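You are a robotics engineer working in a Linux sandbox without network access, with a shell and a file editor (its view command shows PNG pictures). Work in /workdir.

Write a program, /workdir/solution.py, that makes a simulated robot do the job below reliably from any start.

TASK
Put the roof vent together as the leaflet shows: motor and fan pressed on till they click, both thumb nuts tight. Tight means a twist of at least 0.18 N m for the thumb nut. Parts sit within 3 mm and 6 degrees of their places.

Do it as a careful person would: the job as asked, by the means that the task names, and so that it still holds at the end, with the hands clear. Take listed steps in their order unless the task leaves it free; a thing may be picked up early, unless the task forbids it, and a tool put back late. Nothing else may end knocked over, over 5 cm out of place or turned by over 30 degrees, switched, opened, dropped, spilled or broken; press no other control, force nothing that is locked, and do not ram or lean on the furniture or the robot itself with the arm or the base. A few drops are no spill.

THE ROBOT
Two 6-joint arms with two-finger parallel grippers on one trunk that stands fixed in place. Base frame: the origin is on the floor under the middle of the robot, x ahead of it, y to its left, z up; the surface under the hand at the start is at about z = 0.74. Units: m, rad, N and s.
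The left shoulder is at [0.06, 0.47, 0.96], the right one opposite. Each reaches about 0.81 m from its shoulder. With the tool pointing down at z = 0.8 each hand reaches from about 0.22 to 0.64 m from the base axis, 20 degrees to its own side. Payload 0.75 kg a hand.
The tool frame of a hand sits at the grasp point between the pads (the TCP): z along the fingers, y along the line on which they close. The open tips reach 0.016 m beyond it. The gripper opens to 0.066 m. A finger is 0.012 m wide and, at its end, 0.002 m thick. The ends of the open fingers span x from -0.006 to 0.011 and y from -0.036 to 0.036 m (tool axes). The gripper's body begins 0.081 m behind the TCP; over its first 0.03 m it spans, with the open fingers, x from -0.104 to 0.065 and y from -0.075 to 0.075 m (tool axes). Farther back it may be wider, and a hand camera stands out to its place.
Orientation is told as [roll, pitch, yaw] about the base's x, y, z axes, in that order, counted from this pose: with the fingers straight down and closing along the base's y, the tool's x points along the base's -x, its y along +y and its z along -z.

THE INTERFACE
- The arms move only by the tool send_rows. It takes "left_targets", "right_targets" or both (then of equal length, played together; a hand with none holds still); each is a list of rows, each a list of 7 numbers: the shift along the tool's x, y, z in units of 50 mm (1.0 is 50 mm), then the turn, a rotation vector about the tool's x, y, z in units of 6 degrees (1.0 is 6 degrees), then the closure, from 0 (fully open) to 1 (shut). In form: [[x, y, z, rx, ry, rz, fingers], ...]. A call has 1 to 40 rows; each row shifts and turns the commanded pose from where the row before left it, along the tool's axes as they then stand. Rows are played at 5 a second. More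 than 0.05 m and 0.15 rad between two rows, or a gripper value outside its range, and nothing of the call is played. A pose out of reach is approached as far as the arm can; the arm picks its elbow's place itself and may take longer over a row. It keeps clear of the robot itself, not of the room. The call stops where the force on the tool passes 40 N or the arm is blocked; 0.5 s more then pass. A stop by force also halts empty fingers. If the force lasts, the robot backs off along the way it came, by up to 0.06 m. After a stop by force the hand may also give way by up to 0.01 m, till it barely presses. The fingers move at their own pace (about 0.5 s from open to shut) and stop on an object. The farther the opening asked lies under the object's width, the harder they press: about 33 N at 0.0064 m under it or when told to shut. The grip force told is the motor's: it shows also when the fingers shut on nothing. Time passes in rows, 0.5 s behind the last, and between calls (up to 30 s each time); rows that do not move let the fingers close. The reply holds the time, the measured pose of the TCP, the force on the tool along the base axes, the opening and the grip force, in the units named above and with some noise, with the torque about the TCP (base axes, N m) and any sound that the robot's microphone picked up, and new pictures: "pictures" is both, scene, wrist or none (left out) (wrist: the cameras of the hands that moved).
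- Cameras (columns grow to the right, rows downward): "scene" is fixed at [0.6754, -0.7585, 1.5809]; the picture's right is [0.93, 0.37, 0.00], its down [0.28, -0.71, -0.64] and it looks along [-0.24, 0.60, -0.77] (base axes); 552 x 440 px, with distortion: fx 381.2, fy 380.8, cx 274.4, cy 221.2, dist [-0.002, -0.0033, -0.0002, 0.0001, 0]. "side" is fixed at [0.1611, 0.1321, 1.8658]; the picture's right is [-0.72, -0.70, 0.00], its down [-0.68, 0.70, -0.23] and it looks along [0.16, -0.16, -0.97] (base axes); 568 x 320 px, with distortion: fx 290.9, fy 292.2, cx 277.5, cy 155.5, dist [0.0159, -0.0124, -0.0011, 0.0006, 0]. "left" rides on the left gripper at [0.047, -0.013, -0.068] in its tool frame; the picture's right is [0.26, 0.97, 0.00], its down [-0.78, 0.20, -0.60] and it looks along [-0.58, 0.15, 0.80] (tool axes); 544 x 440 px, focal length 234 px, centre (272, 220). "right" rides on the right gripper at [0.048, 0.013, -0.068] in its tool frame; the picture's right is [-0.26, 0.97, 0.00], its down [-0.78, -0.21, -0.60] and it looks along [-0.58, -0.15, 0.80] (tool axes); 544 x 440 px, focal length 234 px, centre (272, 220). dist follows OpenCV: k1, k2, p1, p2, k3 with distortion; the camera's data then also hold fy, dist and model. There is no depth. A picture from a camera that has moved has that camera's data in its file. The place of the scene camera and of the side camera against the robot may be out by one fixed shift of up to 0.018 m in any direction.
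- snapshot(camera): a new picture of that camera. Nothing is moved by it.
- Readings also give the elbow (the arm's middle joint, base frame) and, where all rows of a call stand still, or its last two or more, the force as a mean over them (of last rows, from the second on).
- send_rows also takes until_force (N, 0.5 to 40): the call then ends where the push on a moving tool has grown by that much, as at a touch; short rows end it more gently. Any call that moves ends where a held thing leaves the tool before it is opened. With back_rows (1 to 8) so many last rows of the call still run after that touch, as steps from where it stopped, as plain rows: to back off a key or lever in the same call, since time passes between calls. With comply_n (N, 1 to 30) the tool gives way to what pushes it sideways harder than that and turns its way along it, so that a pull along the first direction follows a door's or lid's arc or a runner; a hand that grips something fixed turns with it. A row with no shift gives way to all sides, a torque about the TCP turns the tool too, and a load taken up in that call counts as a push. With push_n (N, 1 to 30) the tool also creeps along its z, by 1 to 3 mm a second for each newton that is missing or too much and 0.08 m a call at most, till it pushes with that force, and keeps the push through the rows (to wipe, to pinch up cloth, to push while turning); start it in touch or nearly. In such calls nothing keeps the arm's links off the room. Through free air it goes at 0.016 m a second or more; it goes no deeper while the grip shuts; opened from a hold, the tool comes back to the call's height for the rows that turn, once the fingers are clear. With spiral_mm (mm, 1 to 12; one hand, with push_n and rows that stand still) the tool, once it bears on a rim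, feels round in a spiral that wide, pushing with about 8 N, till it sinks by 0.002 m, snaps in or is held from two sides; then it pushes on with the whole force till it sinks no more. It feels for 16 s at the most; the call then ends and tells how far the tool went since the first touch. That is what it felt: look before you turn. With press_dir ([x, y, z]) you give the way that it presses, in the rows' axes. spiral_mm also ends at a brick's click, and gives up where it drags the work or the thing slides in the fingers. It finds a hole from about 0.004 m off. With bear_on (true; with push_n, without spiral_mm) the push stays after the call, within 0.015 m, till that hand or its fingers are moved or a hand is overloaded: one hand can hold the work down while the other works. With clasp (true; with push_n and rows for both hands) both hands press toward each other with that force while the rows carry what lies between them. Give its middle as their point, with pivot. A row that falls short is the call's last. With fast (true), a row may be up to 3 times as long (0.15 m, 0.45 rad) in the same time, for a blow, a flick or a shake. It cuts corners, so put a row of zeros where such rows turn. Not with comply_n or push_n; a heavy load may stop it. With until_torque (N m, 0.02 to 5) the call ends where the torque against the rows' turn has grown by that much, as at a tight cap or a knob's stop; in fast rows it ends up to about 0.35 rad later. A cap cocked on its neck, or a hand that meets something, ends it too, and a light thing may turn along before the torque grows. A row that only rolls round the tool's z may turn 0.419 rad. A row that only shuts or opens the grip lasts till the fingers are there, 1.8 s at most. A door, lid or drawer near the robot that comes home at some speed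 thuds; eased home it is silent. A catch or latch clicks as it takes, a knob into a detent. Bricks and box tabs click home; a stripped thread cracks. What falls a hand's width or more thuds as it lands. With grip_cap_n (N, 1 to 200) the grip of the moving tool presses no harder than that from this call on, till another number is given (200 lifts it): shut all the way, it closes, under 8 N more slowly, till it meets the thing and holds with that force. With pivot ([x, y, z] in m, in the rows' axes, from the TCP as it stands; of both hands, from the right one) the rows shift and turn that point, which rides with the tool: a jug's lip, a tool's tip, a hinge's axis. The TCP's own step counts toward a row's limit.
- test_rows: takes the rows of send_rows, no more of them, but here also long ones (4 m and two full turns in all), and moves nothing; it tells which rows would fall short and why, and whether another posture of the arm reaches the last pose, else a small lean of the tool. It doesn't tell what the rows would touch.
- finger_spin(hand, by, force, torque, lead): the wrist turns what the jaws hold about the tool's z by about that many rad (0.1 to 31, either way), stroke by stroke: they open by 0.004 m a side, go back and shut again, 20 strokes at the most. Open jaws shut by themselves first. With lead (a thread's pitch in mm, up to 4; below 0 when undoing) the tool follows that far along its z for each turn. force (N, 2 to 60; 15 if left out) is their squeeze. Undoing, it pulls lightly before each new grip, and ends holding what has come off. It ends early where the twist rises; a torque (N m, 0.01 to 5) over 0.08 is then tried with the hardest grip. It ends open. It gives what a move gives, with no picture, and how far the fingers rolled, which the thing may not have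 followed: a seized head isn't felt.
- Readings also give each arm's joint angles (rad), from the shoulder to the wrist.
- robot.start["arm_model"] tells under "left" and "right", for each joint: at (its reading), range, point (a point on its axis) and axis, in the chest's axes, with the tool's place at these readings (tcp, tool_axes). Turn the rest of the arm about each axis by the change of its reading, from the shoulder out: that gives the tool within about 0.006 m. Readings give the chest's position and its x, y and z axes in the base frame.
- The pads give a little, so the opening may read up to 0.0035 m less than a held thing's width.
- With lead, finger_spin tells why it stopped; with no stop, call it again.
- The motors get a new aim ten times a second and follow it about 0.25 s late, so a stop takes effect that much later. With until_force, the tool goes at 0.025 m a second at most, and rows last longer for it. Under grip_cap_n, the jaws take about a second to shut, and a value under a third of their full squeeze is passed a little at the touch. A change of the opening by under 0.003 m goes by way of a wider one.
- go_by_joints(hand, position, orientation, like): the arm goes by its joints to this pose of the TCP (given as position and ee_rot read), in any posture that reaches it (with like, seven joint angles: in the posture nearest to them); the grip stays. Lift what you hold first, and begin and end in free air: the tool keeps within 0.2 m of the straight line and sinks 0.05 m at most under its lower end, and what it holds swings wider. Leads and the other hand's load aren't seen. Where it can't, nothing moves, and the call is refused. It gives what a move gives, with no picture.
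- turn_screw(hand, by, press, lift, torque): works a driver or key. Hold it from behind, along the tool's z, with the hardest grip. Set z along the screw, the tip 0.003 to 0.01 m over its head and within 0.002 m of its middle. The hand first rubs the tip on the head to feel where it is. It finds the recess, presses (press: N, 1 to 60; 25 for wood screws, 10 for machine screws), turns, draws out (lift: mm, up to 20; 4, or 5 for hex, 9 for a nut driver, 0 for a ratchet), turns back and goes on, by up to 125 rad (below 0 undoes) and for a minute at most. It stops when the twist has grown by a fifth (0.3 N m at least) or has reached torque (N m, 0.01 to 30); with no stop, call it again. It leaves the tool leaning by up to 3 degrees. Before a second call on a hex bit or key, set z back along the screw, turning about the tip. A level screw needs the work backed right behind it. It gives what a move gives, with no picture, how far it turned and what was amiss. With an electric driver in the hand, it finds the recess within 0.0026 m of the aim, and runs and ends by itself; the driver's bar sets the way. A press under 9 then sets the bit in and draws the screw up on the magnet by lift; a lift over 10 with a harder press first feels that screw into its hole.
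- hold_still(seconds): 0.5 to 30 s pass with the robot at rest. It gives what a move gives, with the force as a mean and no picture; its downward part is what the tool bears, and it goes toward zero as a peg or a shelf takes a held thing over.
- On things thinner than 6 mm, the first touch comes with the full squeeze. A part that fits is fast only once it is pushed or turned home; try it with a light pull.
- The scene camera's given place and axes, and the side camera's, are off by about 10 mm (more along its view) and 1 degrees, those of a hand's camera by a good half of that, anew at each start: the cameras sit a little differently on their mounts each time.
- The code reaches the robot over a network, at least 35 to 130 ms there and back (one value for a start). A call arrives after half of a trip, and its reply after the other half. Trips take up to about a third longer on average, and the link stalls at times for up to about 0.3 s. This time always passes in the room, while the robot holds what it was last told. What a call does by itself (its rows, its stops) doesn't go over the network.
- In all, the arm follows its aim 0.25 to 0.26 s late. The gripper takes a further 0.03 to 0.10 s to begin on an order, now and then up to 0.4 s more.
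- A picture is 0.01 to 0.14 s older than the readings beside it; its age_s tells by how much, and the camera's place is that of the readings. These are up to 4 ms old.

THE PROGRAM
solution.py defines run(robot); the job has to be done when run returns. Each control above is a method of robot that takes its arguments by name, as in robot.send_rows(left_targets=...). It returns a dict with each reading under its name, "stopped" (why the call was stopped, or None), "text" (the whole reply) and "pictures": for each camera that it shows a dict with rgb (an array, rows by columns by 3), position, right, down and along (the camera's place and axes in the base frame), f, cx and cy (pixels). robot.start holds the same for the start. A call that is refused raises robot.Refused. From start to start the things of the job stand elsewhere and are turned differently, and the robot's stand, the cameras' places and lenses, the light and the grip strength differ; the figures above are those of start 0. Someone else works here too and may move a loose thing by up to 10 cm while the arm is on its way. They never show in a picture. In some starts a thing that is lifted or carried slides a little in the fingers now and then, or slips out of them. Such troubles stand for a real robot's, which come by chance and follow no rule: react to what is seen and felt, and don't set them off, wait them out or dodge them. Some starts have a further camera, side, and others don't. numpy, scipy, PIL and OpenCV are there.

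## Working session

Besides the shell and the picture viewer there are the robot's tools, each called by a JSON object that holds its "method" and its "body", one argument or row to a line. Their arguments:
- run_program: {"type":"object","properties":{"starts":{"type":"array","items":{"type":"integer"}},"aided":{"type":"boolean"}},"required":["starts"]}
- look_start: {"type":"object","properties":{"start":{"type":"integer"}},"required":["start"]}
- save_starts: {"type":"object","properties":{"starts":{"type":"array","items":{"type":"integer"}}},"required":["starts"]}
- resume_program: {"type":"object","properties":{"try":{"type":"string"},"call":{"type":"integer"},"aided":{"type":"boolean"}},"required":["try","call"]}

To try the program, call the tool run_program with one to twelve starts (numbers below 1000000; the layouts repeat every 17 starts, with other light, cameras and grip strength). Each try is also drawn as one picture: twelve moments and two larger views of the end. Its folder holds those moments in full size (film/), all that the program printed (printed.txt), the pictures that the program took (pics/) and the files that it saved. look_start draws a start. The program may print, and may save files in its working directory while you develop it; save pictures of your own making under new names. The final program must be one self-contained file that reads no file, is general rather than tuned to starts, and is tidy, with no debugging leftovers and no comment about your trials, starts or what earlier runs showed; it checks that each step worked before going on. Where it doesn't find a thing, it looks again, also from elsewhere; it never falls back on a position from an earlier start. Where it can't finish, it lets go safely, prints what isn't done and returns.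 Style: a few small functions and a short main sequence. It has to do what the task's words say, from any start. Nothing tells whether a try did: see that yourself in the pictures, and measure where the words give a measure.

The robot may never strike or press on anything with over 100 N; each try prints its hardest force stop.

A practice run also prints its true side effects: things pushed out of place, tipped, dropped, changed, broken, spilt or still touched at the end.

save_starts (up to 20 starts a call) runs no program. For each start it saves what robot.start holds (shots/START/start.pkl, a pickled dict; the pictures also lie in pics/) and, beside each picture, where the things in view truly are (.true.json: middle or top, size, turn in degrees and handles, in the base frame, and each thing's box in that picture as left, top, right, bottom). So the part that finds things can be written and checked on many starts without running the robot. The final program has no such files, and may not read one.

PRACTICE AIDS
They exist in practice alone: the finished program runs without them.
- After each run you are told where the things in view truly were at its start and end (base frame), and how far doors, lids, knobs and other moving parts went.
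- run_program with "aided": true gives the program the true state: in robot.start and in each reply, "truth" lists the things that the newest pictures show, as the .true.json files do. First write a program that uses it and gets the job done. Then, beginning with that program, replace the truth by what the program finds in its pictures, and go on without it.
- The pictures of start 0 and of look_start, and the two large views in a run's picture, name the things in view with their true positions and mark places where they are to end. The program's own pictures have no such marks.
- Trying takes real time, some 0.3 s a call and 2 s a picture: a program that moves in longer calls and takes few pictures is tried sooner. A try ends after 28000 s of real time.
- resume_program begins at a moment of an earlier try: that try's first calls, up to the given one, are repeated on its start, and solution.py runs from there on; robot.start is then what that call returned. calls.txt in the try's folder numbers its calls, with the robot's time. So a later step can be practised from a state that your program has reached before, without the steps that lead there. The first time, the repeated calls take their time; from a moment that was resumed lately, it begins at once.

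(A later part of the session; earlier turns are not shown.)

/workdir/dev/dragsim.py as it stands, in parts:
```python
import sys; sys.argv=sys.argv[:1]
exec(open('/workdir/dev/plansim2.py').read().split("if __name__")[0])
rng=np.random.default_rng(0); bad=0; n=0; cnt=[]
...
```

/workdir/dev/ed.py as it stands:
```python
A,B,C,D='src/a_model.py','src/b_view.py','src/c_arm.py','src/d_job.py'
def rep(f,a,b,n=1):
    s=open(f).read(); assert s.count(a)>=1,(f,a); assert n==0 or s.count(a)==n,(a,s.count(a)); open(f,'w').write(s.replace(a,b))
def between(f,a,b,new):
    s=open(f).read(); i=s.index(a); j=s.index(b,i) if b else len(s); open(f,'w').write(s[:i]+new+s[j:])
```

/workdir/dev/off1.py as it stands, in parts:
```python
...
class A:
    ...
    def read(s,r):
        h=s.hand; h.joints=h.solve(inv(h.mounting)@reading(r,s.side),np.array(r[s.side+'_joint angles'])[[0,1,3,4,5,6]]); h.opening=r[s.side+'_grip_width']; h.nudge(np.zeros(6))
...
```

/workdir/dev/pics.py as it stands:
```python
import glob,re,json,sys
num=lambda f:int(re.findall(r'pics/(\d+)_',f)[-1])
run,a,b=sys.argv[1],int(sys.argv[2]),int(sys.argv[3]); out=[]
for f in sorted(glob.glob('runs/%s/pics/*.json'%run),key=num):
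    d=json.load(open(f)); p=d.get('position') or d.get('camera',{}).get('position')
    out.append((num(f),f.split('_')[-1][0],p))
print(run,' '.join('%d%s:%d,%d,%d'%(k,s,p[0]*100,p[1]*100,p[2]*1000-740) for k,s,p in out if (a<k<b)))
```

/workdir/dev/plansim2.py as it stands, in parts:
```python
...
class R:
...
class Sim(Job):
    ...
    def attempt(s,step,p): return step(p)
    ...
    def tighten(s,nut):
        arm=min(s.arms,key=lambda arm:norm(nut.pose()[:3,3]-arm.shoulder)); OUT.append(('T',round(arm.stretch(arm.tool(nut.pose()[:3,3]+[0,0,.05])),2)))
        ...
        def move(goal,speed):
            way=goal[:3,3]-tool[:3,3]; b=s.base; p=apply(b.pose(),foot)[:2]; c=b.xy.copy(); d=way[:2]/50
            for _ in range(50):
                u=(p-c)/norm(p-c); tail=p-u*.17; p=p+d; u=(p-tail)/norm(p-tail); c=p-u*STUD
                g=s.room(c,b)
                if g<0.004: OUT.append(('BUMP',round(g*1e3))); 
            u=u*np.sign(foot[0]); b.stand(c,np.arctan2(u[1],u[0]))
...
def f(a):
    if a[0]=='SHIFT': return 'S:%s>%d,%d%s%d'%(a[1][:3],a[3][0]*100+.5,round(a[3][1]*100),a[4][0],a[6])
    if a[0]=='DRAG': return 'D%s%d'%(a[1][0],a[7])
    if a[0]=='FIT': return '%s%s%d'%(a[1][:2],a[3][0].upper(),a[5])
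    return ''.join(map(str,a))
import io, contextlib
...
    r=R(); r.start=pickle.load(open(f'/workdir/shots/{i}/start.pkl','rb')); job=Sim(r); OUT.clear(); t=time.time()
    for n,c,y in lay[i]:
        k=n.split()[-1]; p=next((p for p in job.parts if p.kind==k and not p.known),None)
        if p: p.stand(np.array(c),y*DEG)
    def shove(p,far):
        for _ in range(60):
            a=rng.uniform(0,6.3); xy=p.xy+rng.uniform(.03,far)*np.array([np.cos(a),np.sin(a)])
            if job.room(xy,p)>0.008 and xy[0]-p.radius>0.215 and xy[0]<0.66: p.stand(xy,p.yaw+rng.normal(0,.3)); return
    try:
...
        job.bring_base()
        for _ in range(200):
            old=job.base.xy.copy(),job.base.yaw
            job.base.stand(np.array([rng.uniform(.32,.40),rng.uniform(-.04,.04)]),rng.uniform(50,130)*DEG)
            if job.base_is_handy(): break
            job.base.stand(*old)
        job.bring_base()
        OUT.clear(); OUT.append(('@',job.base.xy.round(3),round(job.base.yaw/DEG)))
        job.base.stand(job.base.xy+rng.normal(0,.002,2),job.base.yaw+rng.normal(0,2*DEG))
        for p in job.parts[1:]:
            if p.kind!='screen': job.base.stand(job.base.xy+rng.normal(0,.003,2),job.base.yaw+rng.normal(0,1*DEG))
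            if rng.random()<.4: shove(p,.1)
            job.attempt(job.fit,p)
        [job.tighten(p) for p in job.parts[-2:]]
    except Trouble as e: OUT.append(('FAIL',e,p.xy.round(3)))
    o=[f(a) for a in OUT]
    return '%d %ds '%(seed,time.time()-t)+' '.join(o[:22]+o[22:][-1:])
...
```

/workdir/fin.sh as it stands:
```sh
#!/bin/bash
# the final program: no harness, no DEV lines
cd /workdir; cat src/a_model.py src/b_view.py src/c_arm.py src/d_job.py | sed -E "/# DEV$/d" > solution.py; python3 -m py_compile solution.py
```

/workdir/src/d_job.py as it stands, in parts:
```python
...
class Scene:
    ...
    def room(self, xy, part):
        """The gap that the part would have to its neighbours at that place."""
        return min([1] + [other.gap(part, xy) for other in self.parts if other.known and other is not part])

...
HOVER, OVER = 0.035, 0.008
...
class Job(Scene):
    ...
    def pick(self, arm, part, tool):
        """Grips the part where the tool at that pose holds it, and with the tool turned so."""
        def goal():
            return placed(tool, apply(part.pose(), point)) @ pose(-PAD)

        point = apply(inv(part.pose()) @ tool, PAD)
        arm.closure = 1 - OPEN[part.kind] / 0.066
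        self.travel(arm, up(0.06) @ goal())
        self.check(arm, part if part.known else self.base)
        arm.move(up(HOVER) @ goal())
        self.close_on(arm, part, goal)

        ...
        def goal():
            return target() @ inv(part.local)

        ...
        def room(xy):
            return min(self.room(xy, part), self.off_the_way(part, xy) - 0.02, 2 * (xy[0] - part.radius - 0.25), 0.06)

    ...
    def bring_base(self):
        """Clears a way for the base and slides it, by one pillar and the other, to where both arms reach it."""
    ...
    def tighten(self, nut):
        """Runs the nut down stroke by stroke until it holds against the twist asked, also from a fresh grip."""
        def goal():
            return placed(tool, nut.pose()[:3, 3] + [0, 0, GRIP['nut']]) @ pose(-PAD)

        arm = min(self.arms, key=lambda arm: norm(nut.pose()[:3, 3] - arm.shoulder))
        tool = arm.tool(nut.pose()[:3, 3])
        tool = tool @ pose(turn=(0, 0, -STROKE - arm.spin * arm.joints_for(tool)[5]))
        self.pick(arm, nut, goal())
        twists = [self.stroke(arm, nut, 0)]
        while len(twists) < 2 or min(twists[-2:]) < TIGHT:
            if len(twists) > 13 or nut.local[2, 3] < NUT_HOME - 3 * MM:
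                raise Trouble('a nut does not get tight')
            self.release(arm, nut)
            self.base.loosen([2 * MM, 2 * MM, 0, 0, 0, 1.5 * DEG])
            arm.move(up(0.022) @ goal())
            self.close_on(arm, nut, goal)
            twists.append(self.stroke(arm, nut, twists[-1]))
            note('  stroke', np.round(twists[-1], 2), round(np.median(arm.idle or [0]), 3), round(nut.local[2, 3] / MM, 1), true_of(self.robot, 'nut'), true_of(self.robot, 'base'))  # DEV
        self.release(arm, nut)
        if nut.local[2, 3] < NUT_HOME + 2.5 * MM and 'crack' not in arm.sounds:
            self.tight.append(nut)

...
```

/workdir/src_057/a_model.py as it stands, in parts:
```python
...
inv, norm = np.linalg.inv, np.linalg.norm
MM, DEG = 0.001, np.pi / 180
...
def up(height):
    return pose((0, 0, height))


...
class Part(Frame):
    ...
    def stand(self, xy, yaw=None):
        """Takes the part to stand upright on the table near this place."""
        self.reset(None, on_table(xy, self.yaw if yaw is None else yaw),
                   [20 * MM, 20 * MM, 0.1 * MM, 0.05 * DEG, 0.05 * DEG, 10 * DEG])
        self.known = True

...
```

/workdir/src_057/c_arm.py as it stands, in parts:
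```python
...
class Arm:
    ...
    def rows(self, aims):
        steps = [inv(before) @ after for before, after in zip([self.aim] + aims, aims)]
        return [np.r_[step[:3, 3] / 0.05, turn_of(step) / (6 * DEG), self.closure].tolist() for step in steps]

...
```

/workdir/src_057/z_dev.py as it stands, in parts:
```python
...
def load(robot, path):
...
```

```bash
cd /workdir && python3 dev/pics.py 057_start255 690 1120; cat dev/sheet.py
```

```text
057_start255 711r:31,-2,228 714r:43,-40,178 716r:43,-40,153 726r:33,-39,358 731r:31,-1,227 734r:37,-46,178 736r:38,-46,153 743r:38,-46,135 748r:38,-46,123 752r:38,-46,112 755r:38,-46,112 775r:31,-1,255 777r:31,-1,242 782r:31,-1,228 794r:31,-1,247 796r:31,-1,236 799r:31,-1,225 815r:31,-1,255 817r:31,-1,242 821r:31,-1,226 832r:31,-1,251 834r:31,-1,238 837r:31,-1,225 874r:25,-26,362 876r:31,-32,364 878r:25,-18,372 880r:33,-22,355 881r:33,-22,355 884r:29,-14,354 885r:29,-14,354 949r:35,-24,205 951r:35,-24,181 958r:35,-24,162 962r:35,-24,152 967r:35,-24,141 969r:35,-24,141 1000r:34,-32,153 1006r:34,-32,137 1010r:34,-32,129 1029r:31,-2,229 1032r:33,-29,180 1034r:33,-30,155 1042r:33,-30,136 1046r:33,-30,126 1049r:33,-30,119 1053r:34,-29,113 1056r:34,-30,113 1075r:31,-2,257 1077r:32,-2,247 1081r:32,-2,229 1086r:32,-2,217 1116l:31,11,217
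import cv2,glob,numpy as np,re,sys
run,a,b=sys.argv[1],int(sys.argv[2]),int(sys.argv[3]); step=int(sys.argv[4]) if len(sys.argv)>4 else 1
num=lambda f:int(re.findall(r'pics/(\d+)_',f)[-1])
fs=[f for f in sorted(glob.glob('runs/%s/pics/*.png'%run),key=num) if a<=num(f)<=b][::step][:16]
ims=[]
for f in fs:
    im=cv2.imread(f); im=np.uint8(255*(im/255.)**.7); im=cv2.resize(im,(340,275)); cv2.putText(im,f.split('/')[-1],(5,20),0,.6,(0,255,255),2); ims.append(im)
while len(ims)%4: ims.append(ims[0]*0)
cv2.imwrite('view/a.jpg',np.vstack([np.hstack(ims[i:i+4]) for i in range(0,len(ims),4)]))
```

```bash
cd /workdir && python3 - <<'E'
import cv2,numpy as np
ims=[]
for k in (755,782,799,837,1056,1086):
    im=cv2.imread('runs/057_start255/pics/%d_right.png'%k); im=np.uint8(255*(im/255.)**.8); cv2.putText(im,str(k),(5,20),0,.7,(0,255,255),2); ims.append(im)
cv2.imwrite('view/a.jpg',np.vstack([np.hstack(ims[:3]),np.hstack(ims[3:])]))
E
```

```text
(no output)
```

View /workdir/view/a.jpg

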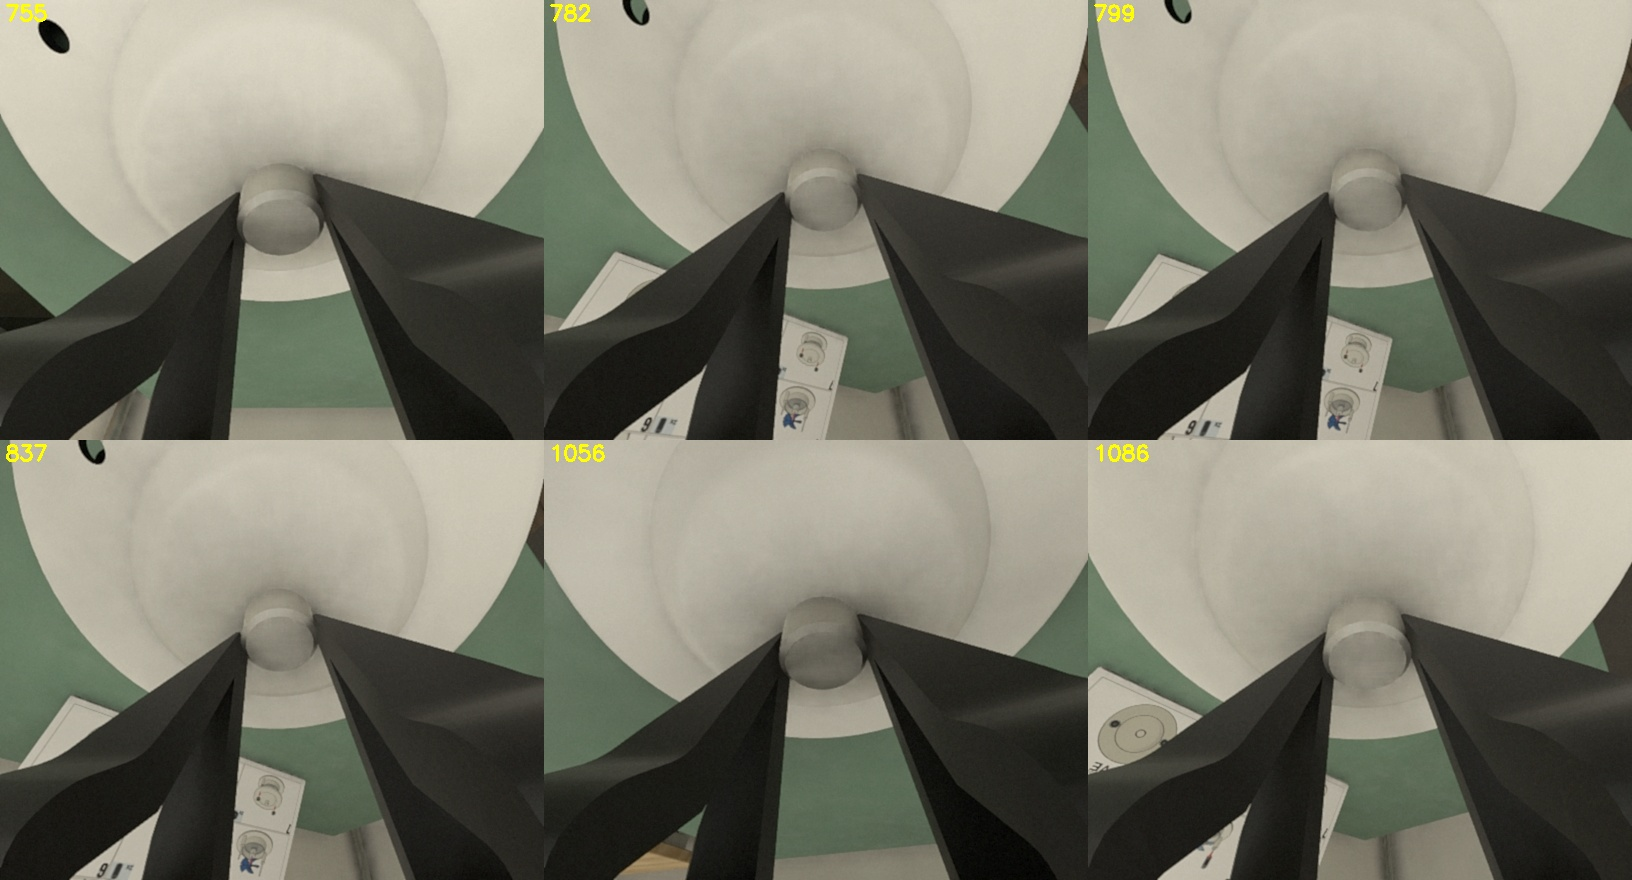

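```bash
cd /workdir && ./fin.sh && awk 'length>120' solution.py; cp solution.py final_058.py && rm -rf src_058 && cp -r src src_058
```

```text
(no output)
```

{"method": "run_program", "body": {
  "starts": [271,276,262,263,264,265,267,268,269,270,288,293]
}}

```text
start 271: the program ran to its end; ended at 1856 s after 1566 calls; force stops 0; side effects: none; picture: runs/058_start271/film.png
truly, at the start (base frame, m): vent base middle [0.518, -0.03, 0.794], turned -94.0 degrees; fly screen middle [0.52, 0.2, 0.749], turned -46.0 degrees; vent dome middle [0.661, -0.313, 0.765], turned 154.0 degrees; spacer middle [0.365, -0.032, 0.76], turned -107.0 degrees; spacer middle [0.346, -0.229, 0.76], turned -173.0 degrees; fan motor middle [0.322, 0.015, 0.76], turned 174.0 degrees; fan middle [0.552, 0.426, 0.753], turned -154.0 degrees; thumb nut middle [0.366, -0.123, 0.747], turned 157.0 degrees; thumb nut middle [0.401, -0.182, 0.747], turned -79.0 degrees
truly, at the end (base frame, m): vent base middle [0.358, -0.004, 0.794], turned -93.0 degrees; fly screen middle [0.359, -0.004, 0.758], turned -15.0 degrees; vent dome middle [0.357, -0.005, 0.845], turned -92.0 degrees; spacer middle [0.354, -0.086, 0.81], turned -80.0 degrees; spacer middle [0.361, 0.078, 0.81], turned -107.0 degrees; fan motor middle [0.358, -0.004, 0.788], turned -154.0 degrees; fan middle [0.357, -0.003, 0.81], turned 152.0 degrees; thumb nut middle [0.362, 0.078, 0.842], turned -130.0 degrees; thumb nut middle [0.354, -0.086, 0.842], turned -64.0 degrees
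The vent is put together.

start 276: the program ran to its end; ended at 1815 s after 1446 calls; force stops 0; side effects: none; picture: runs/058_start276/film.png
truly, at the start (base frame, m): vent base middle [0.522, 0.021, 0.794], turned -100.0 degrees; fly screen middle [0.602, 0.275, 0.749], turned -89.0 degrees; vent dome middle [0.681, -0.276, 0.765], turned 119.0 degrees; spacer middle [0.296, 0.023, 0.76], turned 12.0 degrees; spacer middle [0.333, -0.313, 0.76], turned 131.0 degrees; fan motor middle [0.406, 0.359, 0.76], turned 27.0 degrees; fan middle [0.596, 0.424, 0.753], turned 104.0 degrees; thumb nut middle [0.371, -0.027, 0.747], turned -44.0 degrees; thumb nut middle [0.341, -0.211, 0.747], turned 66.0 degrees
truly, at the end (base frame, m): vent base middle [0.349, -0.015, 0.794], turned -91.0 degrees; fly screen middle [0.349, -0.016, 0.758], turned -91.0 degrees; vent dome middle [0.349, -0.015, 0.845], turned 89.0 degrees; spacer middle [0.35, 0.066, 0.81], turned -3.0 degrees; spacer middle [0.348, -0.098, 0.81], turned 175.0 degrees; fan motor middle [0.349, -0.015, 0.788], turned 8.0 degrees; fan middle [0.35, -0.014, 0.81], turned 43.0 degrees; thumb nut middle [0.35, 0.067, 0.842], turned -72.0 degrees; thumb nut middle [0.348, -0.097, 0.842], turned 88.0 degrees
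The vent is put together.

start 262: the program ran to its end; ended at 2128 s after 2084 calls; force stops 0; side effects: none; picture: runs/058_start262/film.png
truly, at the start (base frame, m): vent base middle [0.412, -0.005, 0.794], turned 93.0 degrees; fly screen middle [0.458, 0.279, 0.749], turned -171.0 degrees; vent dome middle [0.425, -0.25, 0.765], turned 97.0 degrees; spacer middle [0.552, 0.025, 0.76], turned 143.0 degrees; spacer middle [0.28, 0.043, 0.76], turned -25.0 degrees; fan motor middle [0.325, 0.177, 0.76], turned -152.0 degrees; fan middle [0.303, 0.366, 0.753], turned 143.0 degrees; thumb nut middle [0.318, -0.408, 0.747], turned -33.0 degrees; thumb nut middle [0.224, -0.214, 0.747], turned 95.0 degrees; leaflet middle [0.738, -0.022, 0.873], turned -96.0 degrees
truly, at the end (base frame, m): vent base middle [0.349, 0.002, 0.794], turned 85.0 degrees; fly screen middle [0.35, 0.002, 0.758], turned 170.0 degrees; vent dome middle [0.349, 0.003, 0.845], turned 86.0 degrees; spacer middle [0.342, -0.079, 0.81], turned 41.0 degrees; spacer middle [0.356, 0.084, 0.81], turned -51.0 degrees; fan motor middle [0.349, 0.002, 0.788], turned -133.0 degrees; fan middle [0.349, 0.004, 0.81], turned 107.0 degrees; thumb nut middle [0.342, -0.08, 0.842], turned -43.0 degrees; thumb nut middle [0.357, 0.084, 0.842], turned 133.0 degrees
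Trouble with the spacer: stopped in row 1 (left hand): the held thing left the tool; the commanded pose is now the measured one
The vent is put together.

start 263: the program ran to its end; ended at 1922 s after 1697 calls; force stops 0; side effects: none; picture: runs/058_start263/film.png
truly, at the start (base frame, m): vent base middle [0.549, -0.025, 0.794], turned 174.0 degrees; fly screen middle [0.599, 0.168, 0.749], turned -102.0 degrees; vent dome middle [0.495, -0.469, 0.765], turned -79.0 degrees; spacer middle [0.318, 0.081, 0.76], turned -71.0 degrees; spacer middle [0.297, 0.138, 0.76], turned 93.0 degrees; fan motor middle [0.372, 0.13, 0.76], turned 157.0 degrees; fan middle [0.418, 0.247, 0.753], turned 30.0 degrees; thumb nut middle [0.428, -0.177, 0.747], turned 36.0 degrees; thumb nut middle [0.44, -0.3, 0.747], turned 62.0 degrees
truly, at the end (base frame, m): vent base middle [0.329, -0.019, 0.794], turned 112.0 degrees; fly screen middle [0.329, -0.02, 0.758], turned 132.0 degrees; vent dome middle [0.329, -0.02, 0.845], turned -68.0 degrees; spacer middle [0.298, 0.056, 0.81], turned -80.0 degrees; spacer middle [0.36, -0.096, 0.81], turned 67.0 degrees; fan motor middle [0.329, -0.019, 0.788], turned -175.0 degrees; fan middle [0.33, -0.019, 0.81], turned -3.0 degrees; thumb nut middle [0.297, 0.057, 0.842], turned 127.0 degrees; thumb nut middle [0.36, -0.095, 0.842], turned 89.0 degrees
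The vent is put together.

start 264: the program ran to its end; ended at 1888 s after 1475 calls; force stops 0; side effects: none; picture: runs/058_start264/film.png
truly, at the start (base frame, m): vent base middle [0.471, 0.002, 0.794], turned -115.0 degrees; fly screen middle [0.557, 0.253, 0.749], turned 94.0 degrees; vent dome middle [0.556, -0.353, 0.765], turned -29.0 degrees; spacer middle [0.435, -0.17, 0.76], turned -90.0 degrees; spacer middle [0.308, -0.049, 0.76], turned -176.0 degrees; fan motor middle [0.284, 0.007, 0.76], turned 159.0 degrees; fan middle [0.4, 0.253, 0.753], turned 20.0 degrees; thumb nut middle [0.33, -0.312, 0.747], turned -55.0 degrees; thumb nut middle [0.364, -0.251, 0.747], turned -175.0 degrees
truly, at the end (base frame, m): vent base middle [0.348, -0.011, 0.794], turned -89.0 degrees; fly screen middle [0.348, -0.01, 0.758], turned 113.0 degrees; vent dome middle [0.349, -0.01, 0.845], turned 91.0 degrees; spacer middle [0.346, 0.071, 0.81], turned -55.0 degrees; spacer middle [0.349, -0.092, 0.81], turned -101.0 degrees; fan motor middle [0.348, -0.011, 0.788], turned 144.0 degrees; fan middle [0.35, -0.011, 0.81], turned -11.0 degrees; thumb nut middle [0.349, -0.093, 0.842], turned -50.0 degrees; thumb nut middle [0.346, 0.071, 0.842], turned -170.0 degrees
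The vent is put together.

start 265: the program ran to its end; ended at 2063 s after 1675 calls; force stops 0; side effects: none; picture: runs/058_start265/film.png
truly, at the start (base frame, m): vent base middle [0.442, -0.016, 0.794], turned 174.0 degrees; fly screen middle [0.617, 0.282, 0.749], turned -95.0 degrees; vent dome middle [0.392, -0.39, 0.765], turned 10.0 degrees; spacer middle [0.418, -0.228, 0.76], turned 50.0 degrees; spacer middle [0.275, 0.052, 0.76], turned 173.0 degrees; fan motor middle [0.446, 0.19, 0.76], turned 143.0 degrees; fan middle [0.351, 0.319, 0.753], turned -138.0 degrees; thumb nut middle [0.328, -0.228, 0.747], turned -179.0 degrees; thumb nut middle [0.283, -0.15, 0.747], turned -28.0 degrees; leaflet middle [0.746, -0.08, 0.873], turned -71.0 degrees
truly, at the end (base frame, m): vent base middle [0.331, -0.018, 0.794], turned 105.0 degrees; fly screen middle [0.331, -0.018, 0.758], turned -82.0 degrees; vent dome middle [0.331, -0.019, 0.845], turned 105.0 degrees; spacer middle [0.352, -0.097, 0.81], turned 108.0 degrees; spacer middle [0.31, 0.06, 0.81], turned 175.0 degrees; fan motor middle [0.331, -0.018, 0.788], turned 159.0 degrees; fan middle [0.329, -0.018, 0.81], turned -176.0 degrees; thumb nut middle [0.352, -0.097, 0.842], turned -142.0 degrees; thumb nut middle [0.309, 0.061, 0.842], turned -78.0 degrees
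The vent is put together.

start 267: the program ran to its end; ended at 1965 s after 1673 calls; force stops 0; side effects: none; picture: runs/058_start267/film.png
truly, at the start (base frame, m): vent base middle [0.517, 0.182, 0.794], turned -178.0 degrees; fly screen middle [0.612, 0.391, 0.749], turned -90.0 degrees; vent dome middle [0.537, -0.092, 0.765], turned -167.0 degrees; spacer middle [0.376, 0.106, 0.76], turned -18.0 degrees; spacer middle [0.358, -0.268, 0.76], turned -129.0 degrees; fan motor middle [0.489, 0.365, 0.76], turned -39.0 degrees; fan middle [0.369, 0.368, 0.753], turned -93.0 degrees; thumb nut middle [0.312, 0.043, 0.747], turned -90.0 degrees; thumb nut middle [0.326, -0.027, 0.747], turned -94.0 degrees
truly, at the end (base frame, m): vent base middle [0.297, -0.028, 0.794], turned 107.0 degrees; fly screen middle [0.296, -0.029, 0.758], turned 103.0 degrees; vent dome middle [0.296, -0.027, 0.845], turned -73.0 degrees; spacer middle [0.272, 0.05, 0.81], turned -52.0 degrees; spacer middle [0.32, -0.106, 0.81], turned -71.0 degrees; fan motor middle [0.297, -0.028, 0.788], turned -151.0 degrees; fan middle [0.295, -0.029, 0.81], turned -157.0 degrees; thumb nut middle [0.273, 0.05, 0.842], turned -139.0 degrees; thumb nut middle [0.321, -0.106, 0.842], turned -112.0 degrees
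The vent is put together.

start 268: the program ran to its end; ended at 2003 s after 1689 calls; force stops 0; side effects: none; picture: runs/058_start268/film.png
truly, at the start (base frame, m): vent base middle [0.528, -0.044, 0.794], turned -176.0 degrees; fly screen middle [0.552, 0.225, 0.749], turned -89.0 degrees; vent dome middle [0.553, -0.355, 0.765], turned 135.0 degrees; spacer middle [0.279, -0.114, 0.76], turned -105.0 degrees; spacer middle [0.383, 0.08, 0.76], turned 27.0 degrees; fan motor middle [0.304, 0.125, 0.76], turned 53.0 degrees; fan middle [0.366, 0.292, 0.753], turned 59.0 degrees; thumb nut middle [0.299, -0.252, 0.747], turned -123.0 degrees; thumb nut middle [0.382, 0.025, 0.747], turned -91.0 degrees
truly, at the end (base frame, m): vent base middle [0.316, 0.023, 0.794], turned -120.0 degrees; fly screen middle [0.316, 0.023, 0.758], turned -90.0 degrees; vent dome middle [0.316, 0.023, 0.845], turned -120.0 degrees; spacer middle [0.275, -0.049, 0.81], turned -98.0 degrees; spacer middle [0.357, 0.094, 0.81], turned -31.0 degrees; fan motor middle [0.316, 0.023, 0.788], turned 108.0 degrees; fan middle [0.318, 0.024, 0.81], turned 33.0 degrees; thumb nut middle [0.276, -0.048, 0.842], turned -127.0 degrees; thumb nut middle [0.357, 0.094, 0.842], turned -99.0 degrees
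The vent is put together.

start 269: the program ran to its end; ended at 1913 s after 1611 calls; force stops 0; side effects: none; picture: runs/058_start269/film.png
truly, at the start (base frame, m): vent base middle [0.474, 0.048, 0.794], turned -93.0 degrees; fly screen middle [0.484, 0.297, 0.749], turned -110.0 degrees; vent dome middle [0.465, -0.242, 0.765], turned -80.0 degrees; spacer middle [0.405, 0.196, 0.76], turned -86.0 degrees; spacer middle [0.316, -0.26, 0.76], turned 153.0 degrees; fan motor middle [0.291, -0.101, 0.76], turned 55.0 degrees; fan middle [0.361, 0.457, 0.753], turned 22.0 degrees; thumb nut middle [0.225, 0.1, 0.747], turned 134.0 degrees; thumb nut middle [0.333, -0.01, 0.747], turned 80.0 degrees
truly, at the end (base frame, m): vent base middle [0.363, -0.008, 0.794], turned -94.0 degrees; fly screen middle [0.363, -0.007, 0.758], turned -118.0 degrees; vent dome middle [0.364, -0.007, 0.845], turned -94.0 degrees; spacer middle [0.358, -0.089, 0.81], turned -166.0 degrees; fan motor middle [0.363, -0.008, 0.788], turned 116.0 degrees; fan middle [0.365, -0.009, 0.81], turned -36.0 degrees; thumb nut middle [0.358, -0.089, 0.842], turned 92.0 degrees; thumb nut middle [0.368, 0.074, 0.842], turned 64.0 degrees
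Trouble with the motor: the motor is not where it was
The vent is put together.

start 270: the program ran to its end; ended at 1712 s after 1378 calls; force stops 0; side effects: none; picture: runs/058_start270/film.png
truly, at the start (base frame, m): vent base middle [0.438, -0.012, 0.794], turned 79.0 degrees; fly screen middle [0.564, 0.31, 0.749], turned 163.0 degrees; vent dome middle [0.465, -0.31, 0.765], turned -177.0 degrees; spacer middle [0.437, 0.141, 0.76], turned -160.0 degrees; spacer middle [0.286, -0.067, 0.76], turned -109.0 degrees; fan motor middle [0.376, 0.18, 0.76], turned 35.0 degrees; fan middle [0.326, 0.343, 0.753], turned -165.0 degrees; thumb nut middle [0.274, -0.13, 0.747], turned -147.0 degrees; thumb nut middle [0.315, -0.347, 0.747], turned 131.0 degrees
truly, at the end (base frame, m): vent base middle [0.353, -0.006, 0.794], turned 91.0 degrees; fly screen middle [0.353, -0.006, 0.758], turned -177.0 degrees; vent dome middle [0.352, -0.005, 0.845], turned -89.0 degrees; spacer middle [0.351, 0.077, 0.81], turned 157.0 degrees; spacer middle [0.354, -0.088, 0.81], turned -88.0 degrees; fan motor middle [0.353, -0.006, 0.788], turned 35.0 degrees; fan middle [0.351, -0.005, 0.81], turned 161.0 degrees; thumb nut middle [0.352, 0.076, 0.842], turned -170.0 degrees; thumb nut middle [0.354, -0.088, 0.842], turned 127.0 degrees
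The vent is put together.

start 288: the program ran to its end; ended at 2014 s after 1647 calls; force stops 0; side effects: none; picture: runs/058_start288/film.png
truly, at the start (base frame, m): vent base middle [0.518, -0.03, 0.794], turned -94.0 degrees; fly screen middle [0.52, 0.2, 0.749], turned -46.0 degrees; vent dome middle [0.661, -0.312, 0.765], turned 154.0 degrees; spacer middle [0.365, -0.032, 0.76], turned -107.0 degrees; spacer middle [0.346, -0.229, 0.76], turned -173.0 degrees; fan motor middle [0.322, 0.015, 0.76], turned 174.0 degrees; fan middle [0.552, 0.426, 0.753], turned -154.0 degrees; thumb nut middle [0.366, -0.122, 0.747], turned 157.0 degrees; thumb nut middle [0.401, -0.182, 0.747], turned -79.0 degrees
truly, at the end (base frame, m): vent base middle [0.373, 0.0, 0.794], turned -83.0 degrees; fly screen middle [0.373, 0.001, 0.758], turned -25.0 degrees; vent dome middle [0.373, 0.001, 0.845], turned -82.0 degrees; spacer middle [0.383, -0.081, 0.81], turned -77.0 degrees; spacer middle [0.362, 0.082, 0.81], turned -103.0 degrees; fan motor middle [0.373, 0.0, 0.788], turned 151.0 degrees; fan middle [0.372, 0.001, 0.81], turned 157.0 degrees; thumb nut middle [0.363, 0.082, 0.842], turned -141.0 degrees; thumb nut middle [0.384, -0.081, 0.842], turned -69.0 degrees
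Trouble with the nut: the hand did not get round the nut
Trouble with the nut: the hand did not get round the nut
The vent is put together.

start 293: the program ran to its end; ended at 1858 s after 1559 calls; force stops 0; side effects: none; picture: runs/058_start293/film.png
truly, at the start (base frame, m): vent base middle [0.522, 0.021, 0.794], turned -100.0 degrees; fly screen middle [0.602, 0.275, 0.749], turned -89.0 degrees; vent dome middle [0.681, -0.276, 0.765], turned 119.0 degrees; spacer middle [0.296, 0.023, 0.76], turned 12.0 degrees; spacer middle [0.333, -0.313, 0.76], turned 131.0 degrees; fan motor middle [0.406, 0.359, 0.76], turned 27.0 degrees; fan middle [0.596, 0.424, 0.753], turned 104.0 degrees; thumb nut middle [0.371, -0.027, 0.747], turned -44.0 degrees; thumb nut middle [0.341, -0.211, 0.747], turned 66.0 degrees
truly, at the end (base frame, m): vent base middle [0.356, -0.005, 0.794], turned -93.0 degrees; fly screen middle [0.356, -0.005, 0.758], turned -50.0 degrees; vent dome middle [0.356, -0.004, 0.845], turned 87.0 degrees; spacer middle [0.361, 0.076, 0.81], turned -32.0 degrees; spacer middle [0.351, -0.087, 0.81], turned 180.0 degrees; fan motor middle [0.356, -0.005, 0.788], turned 0.0 degrees; fan middle [0.357, -0.004, 0.81], turned 45.0 degrees; thumb nut middle [0.36, 0.077, 0.842], turned -43.0 degrees; thumb nut middle [0.351, -0.087, 0.842], turned 90.0 degrees
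Trouble with the motor: stopped in row 8 (left hand): the held thing left the tool; the commanded pose is now the measured one
The vent is put together.
```

```bash
cd /workdir && python3 dev/pics.py 058_start288 950 1700 | fold -w 220; python3 dev/pics.py 044_start232 950 1700 | fold -w 220
```

```text
058_start288 954r:22,-18,71 958r:22,-18,69 982r:31,4,223 984r:31,4,211 988r:31,4,197 994r:31,4,185 1014r:34,-10,212 1018r:34,-18,151 1020r:34,-18,127 1025r:35,-18,109 1031r:35,-18,97 1036r:34,-18,84 1041r:35,-18,87 1062r
:34,-10,233 1064r:34,-10,227 1071r:34,-10,211 1075r:34,-10,203 1097l:37,4,251 1099l:37,4,231 1106l:37,4,212 1110l:37,4,203 1115l:37,4,192 1132l:37,4,213 1137l:37,4,202 1140l:37,4,197 1143l:37,4,190 1161l:37,3,215 1167l:3
7,4,204 1170l:37,4,198 1174l:37,4,189 1191l:37,3,213 1197l:37,4,204 1202l:37,4,195 1205l:37,3,191 1222l:37,3,215 1228l:37,3,202 1231l:37,4,196 1235l:37,4,190 1253l:37,3,211 1259l:37,4,200 1262l:37,3,193 1265l:37,4,187 12
83l:36,3,208 1288l:37,4,199 1291l:36,3,193 1294l:37,4,187 1330l:36,3,207 1335l:37,4,197 1337l:37,4,192 1341l:37,4,186 1360r:41,-5,245 1362r:41,-5,224 1368r:41,-5,210 1372r:41,-5,202 1375r:41,-5,196 1380r:41,-5,186 1398r:
41,-5,204 1403r:41,-5,196 1409r:41,-5,188 1428r:41,-5,205 1433r:41,-5,198 1437r:41,-5,188 1454r:42,-6,203 1459r:41,-5,195 1463r:41,-5,187 1482r:42,-6,201 1486r:41,-5,195 1490r:41,-5,186 1509r:42,-6,198 1513r:41,-5,193 15
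17r:41,-5,184 1534r:42,-6,195 1540r:41,-5,183 1576r:42,-7,193 1580r:42,-6,193 1600l:25,11,350 1604r:43,-7,228 1606r:43,-7,208 1610r:41,-6,196 1614r:42,-6,190 1618r:42,-6,182 1633r:42,-7,195 1637r:42,-6,193 1654l:25,11,34
8 1658r:43,-8,228 1660r:43,-7,207 1664r:42,-6,195 1667r:42,-6,188 1671r:42,-6,180 1689r:43,-7,195 1692r:43,-7,193
044_start232 958r:23,-6,226 961r:25,-29,173 963r:25,-29,147 969r:25,-29,130 974r:25,-29,118 977r:25,-29,112 981r:25,-29,102 983r:25,-29,102 999r:23,-6,256 1001r:23,-6,250 1009r:23,-6,234 1013r:23,-6,225 1016r:23,-6,219 1
053r:27,0,234 1056r:55,-21,184 1059r:55,-21,157 1064r:55,-21,139 1070r:55,-21,128 1074r:55,-21,119 1076r:55,-21,119 1101r:28,0,259 1103r:28,0,245 1106r:28,0,232 1108r:28,0,224 1139r:31,4,205 1143r:30,-19,141 1145r:30,-19
,114 1151r:30,-19,97 1156r:30,-19,85 1162r:30,-19,72 1167r:30,-19,72 1193r:32,4,228 1195r:32,4,213 1197r:31,4,201 1200r:31,4,189 1227r:23,-6,220 1231r:37,-47,153 1234r:37,-47,128 1241r:37,-47,110 1245r:37,-47,100 1248r:3
7,-47,94 1251r:37,-47,87 1253r:37,-47,87 1272r:23,-6,239 1274r:23,-6,235 1281r:23,-6,219 1285r:23,-6,210 1288r:23,-6,205 1310l:39,5,249 1312l:39,5,230 1318l:39,5,214 1323l:39,5,204 1326l:39,5,198 1329l:39,5,191 1347l:39,
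5,214 1353l:39,5,202 1356l:39,5,197 1359l:39,5,190 1377l:39,5,211 1382l:39,5,201 1386l:39,5,190 1403l:39,5,208 1407l:39,5,199 1413l:39,5,187 1431l:39,5,206 1437l:39,5,195 1441l:39,5,189 1459l:39,5,206 1464l:39,5,197 1469
l:39,5,188 1487l:39,5,204 1491l:39,5,195 1496l:39,5,187 1528l:39,5,201 1532l:39,5,194 1536l:39,6,185 1555r:31,-1,251 1557r:31,-1,231 1564r:31,-1,215 1568r:31,-1,204 1573r:31,-1,193 1590r:31,-1,214 1595r:31,-1,204 1600r:3
1,-1,190 1618r:31,-1,212 1623r:31,-1,202 1629r:31,-1,191 1646r:31,-1,213 1651r:31,-1,202 1654r:31,-1,196 1657r:31,-1,190 1676r:31,-1,211 1681r:31,-1,203 1685r:31,-1,196 1688r:31,-1,190
```

```bash
cd /workdir && python3 - <<'E'
import cv2,numpy as np
ims=[]
for k in (1534,1540,1576,1580,1633,1637):
    im=cv2.imread('runs/058_start288/pics/%d_right.png'%k); im=np.uint8(255*(im/255.)**.8); cv2.putText(im,str(k),(5,20),0,.7,(0,255,255),2); ims.append(im)
cv2.imwrite('view/a.jpg',np.vstack([np.hstack(ims[:3]),np.hstack(ims[3:])]))
E
cat runs/058_start288/pics/1580_right.json | head -c 600; grep -c . runs/058_start288/calls.txt; grep -c test_rows runs/058_start288/calls.txt; sed -n 1515,1560p runs/058_start288/calls.txt | awk '{printf "%s:%s ",$1,$2}'
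```

```text
{"position": [0.4221, -0.0663, 0.9336], "right": [0.2435, -0.9695, -0.0289], "down": [-0.7847, -0.2144, 0.5817], "along": [-0.5701, -0.119, -0.8129], "f": 233.9, "cx": 272.0, "cy": 220.0, "age_s": 0.046}1647
28
1515:1849.0 1516:1849.8 1517:1850.6 1518:1851.4 1519:1852.2 1520:1853.0 1521:1853.8 1522:1854.5 1523:1855.3 1524:1856.1 1525:1857.1 1526:1865.7 1527:1866.7 1528:1869.7 1529:1870.5 1530:1874.4 1531:1883.0 1532:1883.9 1533:1884.7 1534:1885.8 1535:1886.6 1536:1887.8 1537:1888.6 1538:1889.3 1539:1890.2 1540:1891.4 1541:1892.2 1542:1893.0 1543:1893.7 1544:1894.9 1545:1895.6 1546:1896.4 1547:1897.2 1548:1898.7 1549:1899.6 1550:1901.1 1551:1901.9 1552:1903.1 1553:1903.8 1554:1904.6 1555:1905.4 1556:1906.2 1557:1907.0 1558:1908.0 1559:1908.7 1560:1909.9 
```

View /workdir/view/a.jpg

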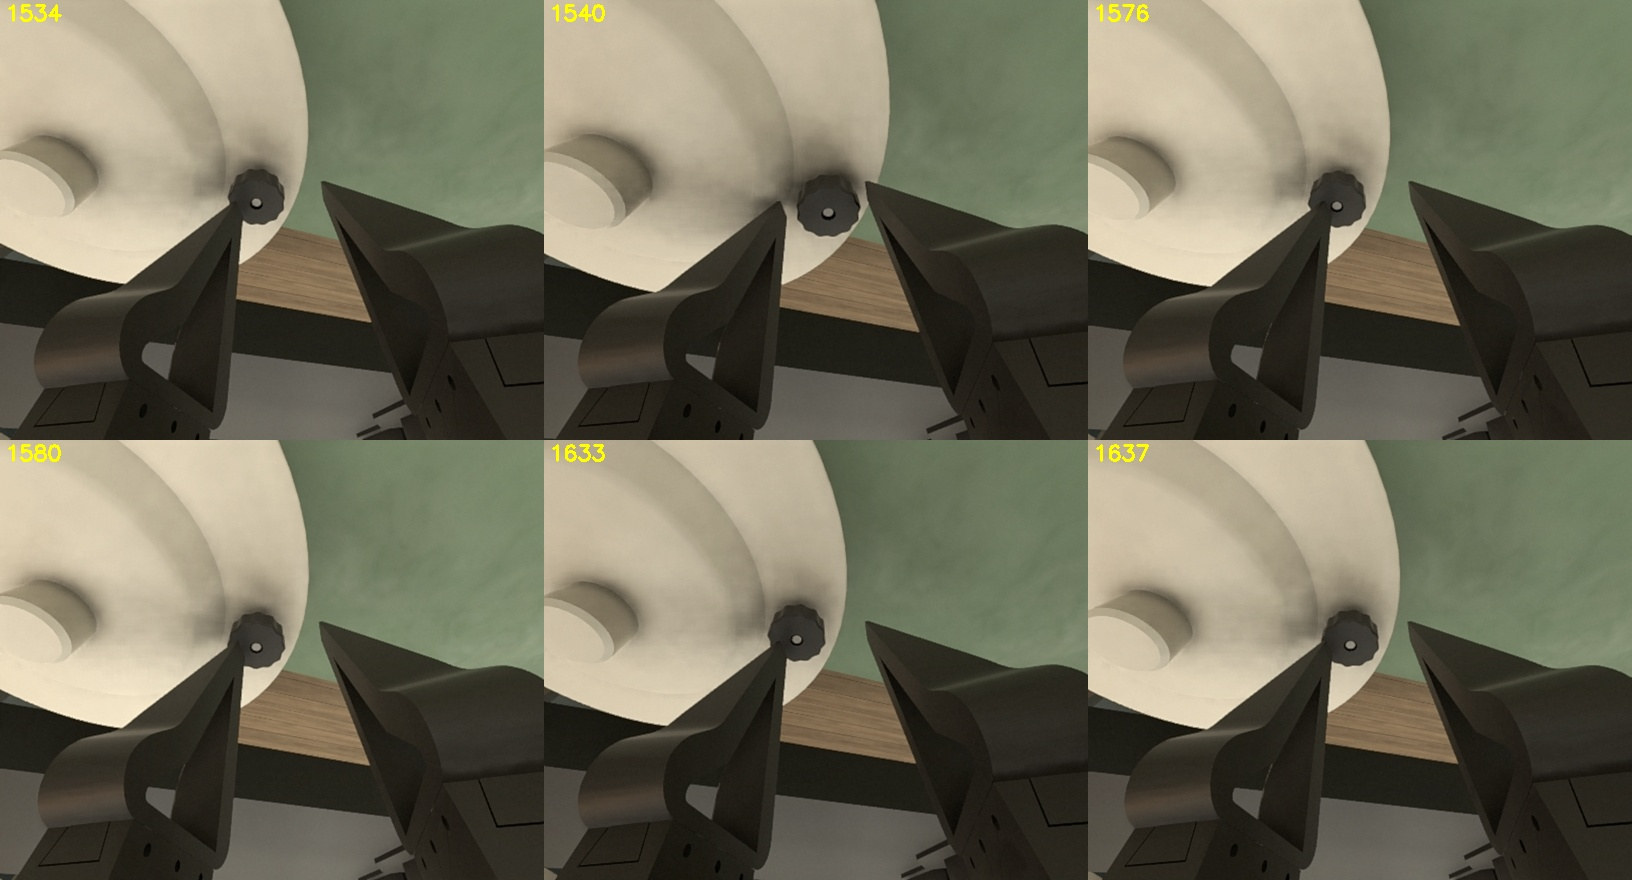

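```bash
cd /workdir && cat > dev/drift.py <<'E'
import sys,pickle,numpy as np
from scipy.spatial.transform import Rotation as R
np.set_printoptions(suppress=True,linewidth=200)
def P(p,rot): T=np.eye(4); T[:3,3]=p; T[:3,:3]=R.from_euler('xyz',rot).as_matrix()@np.diag([-1,1,-1]); return T
for run in sys.argv[1:]:
    L=pickle.load(open('runs/%s/log.pkl'%run,'rb')); aim={}; out=[]
    for k,(n,kw,r) in enumerate(L):
        if n=='go_by_joints': aim[kw['hand']]=P(kw['position'],kw['orientation']); out.append('%d JUMP %s'%(k,kw['hand'][0]))
        if n!='send_rows': continue
        s='left' if 'left_targets' in kw else 'right'; rows=np.array(kw[s+'_targets'])
        for w in rows:
            D=np.eye(4); D[:3,3]=w[:3]*.05; D[:3,:3]=R.from_rotvec(w[3:6]*np.pi/30).as_matrix(); aim[s]=aim[s]@D
        rd=P(r[s+'_position'],r[s+'_ee_rot'])
        if r['stopped']: aim[s]=rd; out.append('%d STOP'%k)
        if len(rows)>10 and rows[:,5].sum()<-10 and abs(rows[:,5]).mean()>.7 and len(rows)<40 and k>len(L)-620:
            out.append('%d %s %s rot %s'%(k,s[0],((rd-aim[s])[:3,3]*1e3).round(1),np.degrees(R.from_matrix(rd[:3,:3]@aim[s][:3,:3].T).as_rotvec()).round(1)))
    print(run); print('\n'.join(out[-20:]))
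E
python3 dev/drift.py 054_start235 054_start134
```

```text
054_start235
1 JUMP l
2 JUMP r
479 STOP
488 JUMP r
1154 l [ 4.  -0.2 -7. ] rot [-0.1  0.3 -0.1]
1190 r [ 0.2 -3.1 -9.9] rot [-0.5  0.5 -0.5]
1218 r [ -0.2  -3.3 -11. ] rot [-0.5  0.5 -0.9]
1244 r [ -1.4  -4.3 -14.5] rot [-0.5  0.6 -0.5]
1269 r [  0.9  -5.9 -13.9] rot [-0.6  0.6 -1.5]
1294 r [ -0.3  -5.9 -16.7] rot [-0.5  0.6 -1. ]
1317 r [  0.1  -7.  -14.9] rot [-0.7  0.9 -1.2]
1364 r [  0.5  -6.4 -14.9] rot [-0.6  0.8 -1.5]
1390 l [ -0.7   7.3 -11.5] rot [ 0.9  0.3 -0.4]
1424 l [-0.6  0.5 -7.9] rot [ 0.8  0.5 -1.3]
1452 l [ 1.6 -0.5 -4.5] rot [ 0.6  0.3 -1.1]
1483 l [ 2.4  0.3 -2.8] rot [ 0.7  0.3 -1.5]
1513 l [ 4.1 -0.5 -4.2] rot [ 0.6  0.3 -1.9]
1543 l [ 5.3  0.1 -5. ] rot [ 0.6  0.2 -1.9]
1575 l [ 3.9 -1.8 -8. ] rot [ 0.7  0.4 -2.1]
1617 l [ 0.4 -1.7 -7.5] rot [ 0.9  0.6 -2.4]
054_start134
1 JUMP l
2 JUMP r
846 l [ -0.9   5.6 -12.1] rot [ 1.2  1.  -0.1]
880 l [ -2.4  -1.6 -10.6] rot [ 0.6  0.4 -0.9]
907 l [ -1.5  -0.3 -13.7] rot [ 1.   0.7 -1. ]
933 l [ -2.5  -1.6 -12.1] rot [ 0.9  0.5 -0.7]
960 l [ -2.3  -0.2 -13.7] rot [ 0.7  0.5 -1.5]
986 l [ -4.3  -0.1 -11.5] rot [ 1.2  0.9 -1.6]
1012 l [ -2.5  -2.6 -11.7] rot [ 0.7  0.6 -1.9]
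1054 l [ -2.5  -2.1 -10.8] rot [ 0.8  0.5 -2.6]
1115 r [ -1.1  -2.5 -13.4] rot [-0.7  0.8 -1. ]
1140 r [ -2.   -2.9 -15.7] rot [-0.9  0.9 -1.1]
1167 r [ -0.4  -3.6 -15.1] rot [-0.6  0.4 -1.2]
1193 r [ -3.7  -8.2 -19.3] rot [-1.5  1.1 -1.3]
1219 r [ -1.5  -7.9 -11.9] rot [-0.8  0.7 -1.2]
1244 r [  0.   -7.2 -10.5] rot [-0.8  1.  -1.8]
1295 r [  1.6  -8.6 -11.4] rot [-0.7  0.8 -1.8]
```

```bash
cd /workdir && python3 - <<'E'
exec(open('dev/ed.py').read())
rep(D,"            arm.move(up(0.022) @ goal())\n","            arm.move(up(HOVER) @ goal())\n")
s=open('dev/plansim2.py').read()
head=s[:s.index('def one(seed)')]
open('dev/plansim3.py','w').write(head+'''
BOX=dict(base=(.41,.59,-.08,.2),dome=(.39,.69,-.47,-.09),screen=(.44,.66,.16,.39),fan=(.3,.6,.24,.52),motor=(.27,.49,-.1,.39),spacer=(.27,.64,-.42,.2),nut=(.22,.55,-.5,.1))
def one(seed):
    rng=np.random.default_rng(seed); i=seed%17; m=1 if rng.random()<.8 else -1
    r=R(); r.start=pickle.load(open(f'/workdir/shots/{i}/start.pkl','rb')); job=Sim(r); OUT.clear(); t=time.time()
    for p in sorted(job.parts,key=lambda p:(p.kind!='base',-p.radius)):
        x0,x1,y0,y1=BOX[p.kind]
        for _ in range(5000):
            xy=np.array([rng.uniform(x0,x1),m*rng.uniform(y0,y1)])
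            if job.room(xy,p)>0.02 and min(norm(xy-a.shoulder[:2]) for a in job.arms)<.70: break
        p.stand(xy,rng.uniform(0,6.28))
    at=job.base.xy.round(2),round(job.base.yaw/DEG)%180; p=job.base
    try:
      with contextlib.redirect_stdout(io.StringIO()):
        job.bring_base(); OUT.append(('@',job.base.xy.round(3),round(job.base.yaw/DEG)))
        for p in job.parts[1:]: job.attempt(job.fit,p)
        [job.tighten(p) for p in job.parts[-2:]]
    except Trouble as e: OUT.append(('FAIL',e,[(q.kind[:3],*(q.xy*100).round().astype(int).tolist()) for q in job.parts if q.parent is None]))
    o=[f(a) for a in OUT]; o=[x for k,x in enumerate(o) if not(x.startswith('BUMP') and o[k+1].startswith('BUMP'))]
    return '%d %ds %s %d '%(seed,time.time()-t,*at)+' '.join(o[:32]+o[32:][-1:])
if __name__=='__main__':
    import multiprocessing as mp
    with mp.Pool(int(os.environ.get('N',2))) as P:
        for l in P.imap(one,eval(sys.argv[1])): print(l,flush=True)
''')
E
export OMP_NUM_THREADS=1 OPENBLAS_NUM_THREADS=1; time timeout 560 python3 dev/plansim3.py "range(400)" > /tmp/ps_d.txt; wc -l /tmp/ps_d.txt; grep -c FAIL /tmp/ps_d.txt; grep -c BUMP /tmp/ps_d.txt; grep FAIL /tmp/ps_d.txt | sed "s/', /:/g; s/('//g; s/, /,/g; s/)//g" | cut -c1-300 | head -30
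```

```text
400 /tmp/ps_d.txt
3
5
104 0s [0.53 0.02] 45 S:nut>29,18l0 S:mot>31,-20r0 FAILthere is no way to move the spacer[bas:53,2,scr:62,-18,mot:31,-20,fan:53,-47,spa:63,11,spa:55,19,dom:61,31,nut:48,16,nut:29,18]
124 0s [0.55 0.19] 89 S:mot>31,40l0 FAILthere is no way to move the spacer[bas:55,19,scr:48,39,mot:31,40,fan:32,26,spa:63,-31,spa:59,6,dom:59,-11,nut:32,-28,nut:33,-14]
316 3s [ 0.42 -0.19] 6 S:dom>37,26l0 S:mot>31,-36r0 Dr0 Dr0 Dl4 @[ 0.349 -0.005]-89 S:scr>39,-24r16 scR0 moR0 faR0 spR12 spL0 doL0 FAILthere is no way to move the nut[bas:35,-1,nut:51,-1,nut:54,45]
real	2m40.372s
user	5m17.191s
sys	0m0.254s
```

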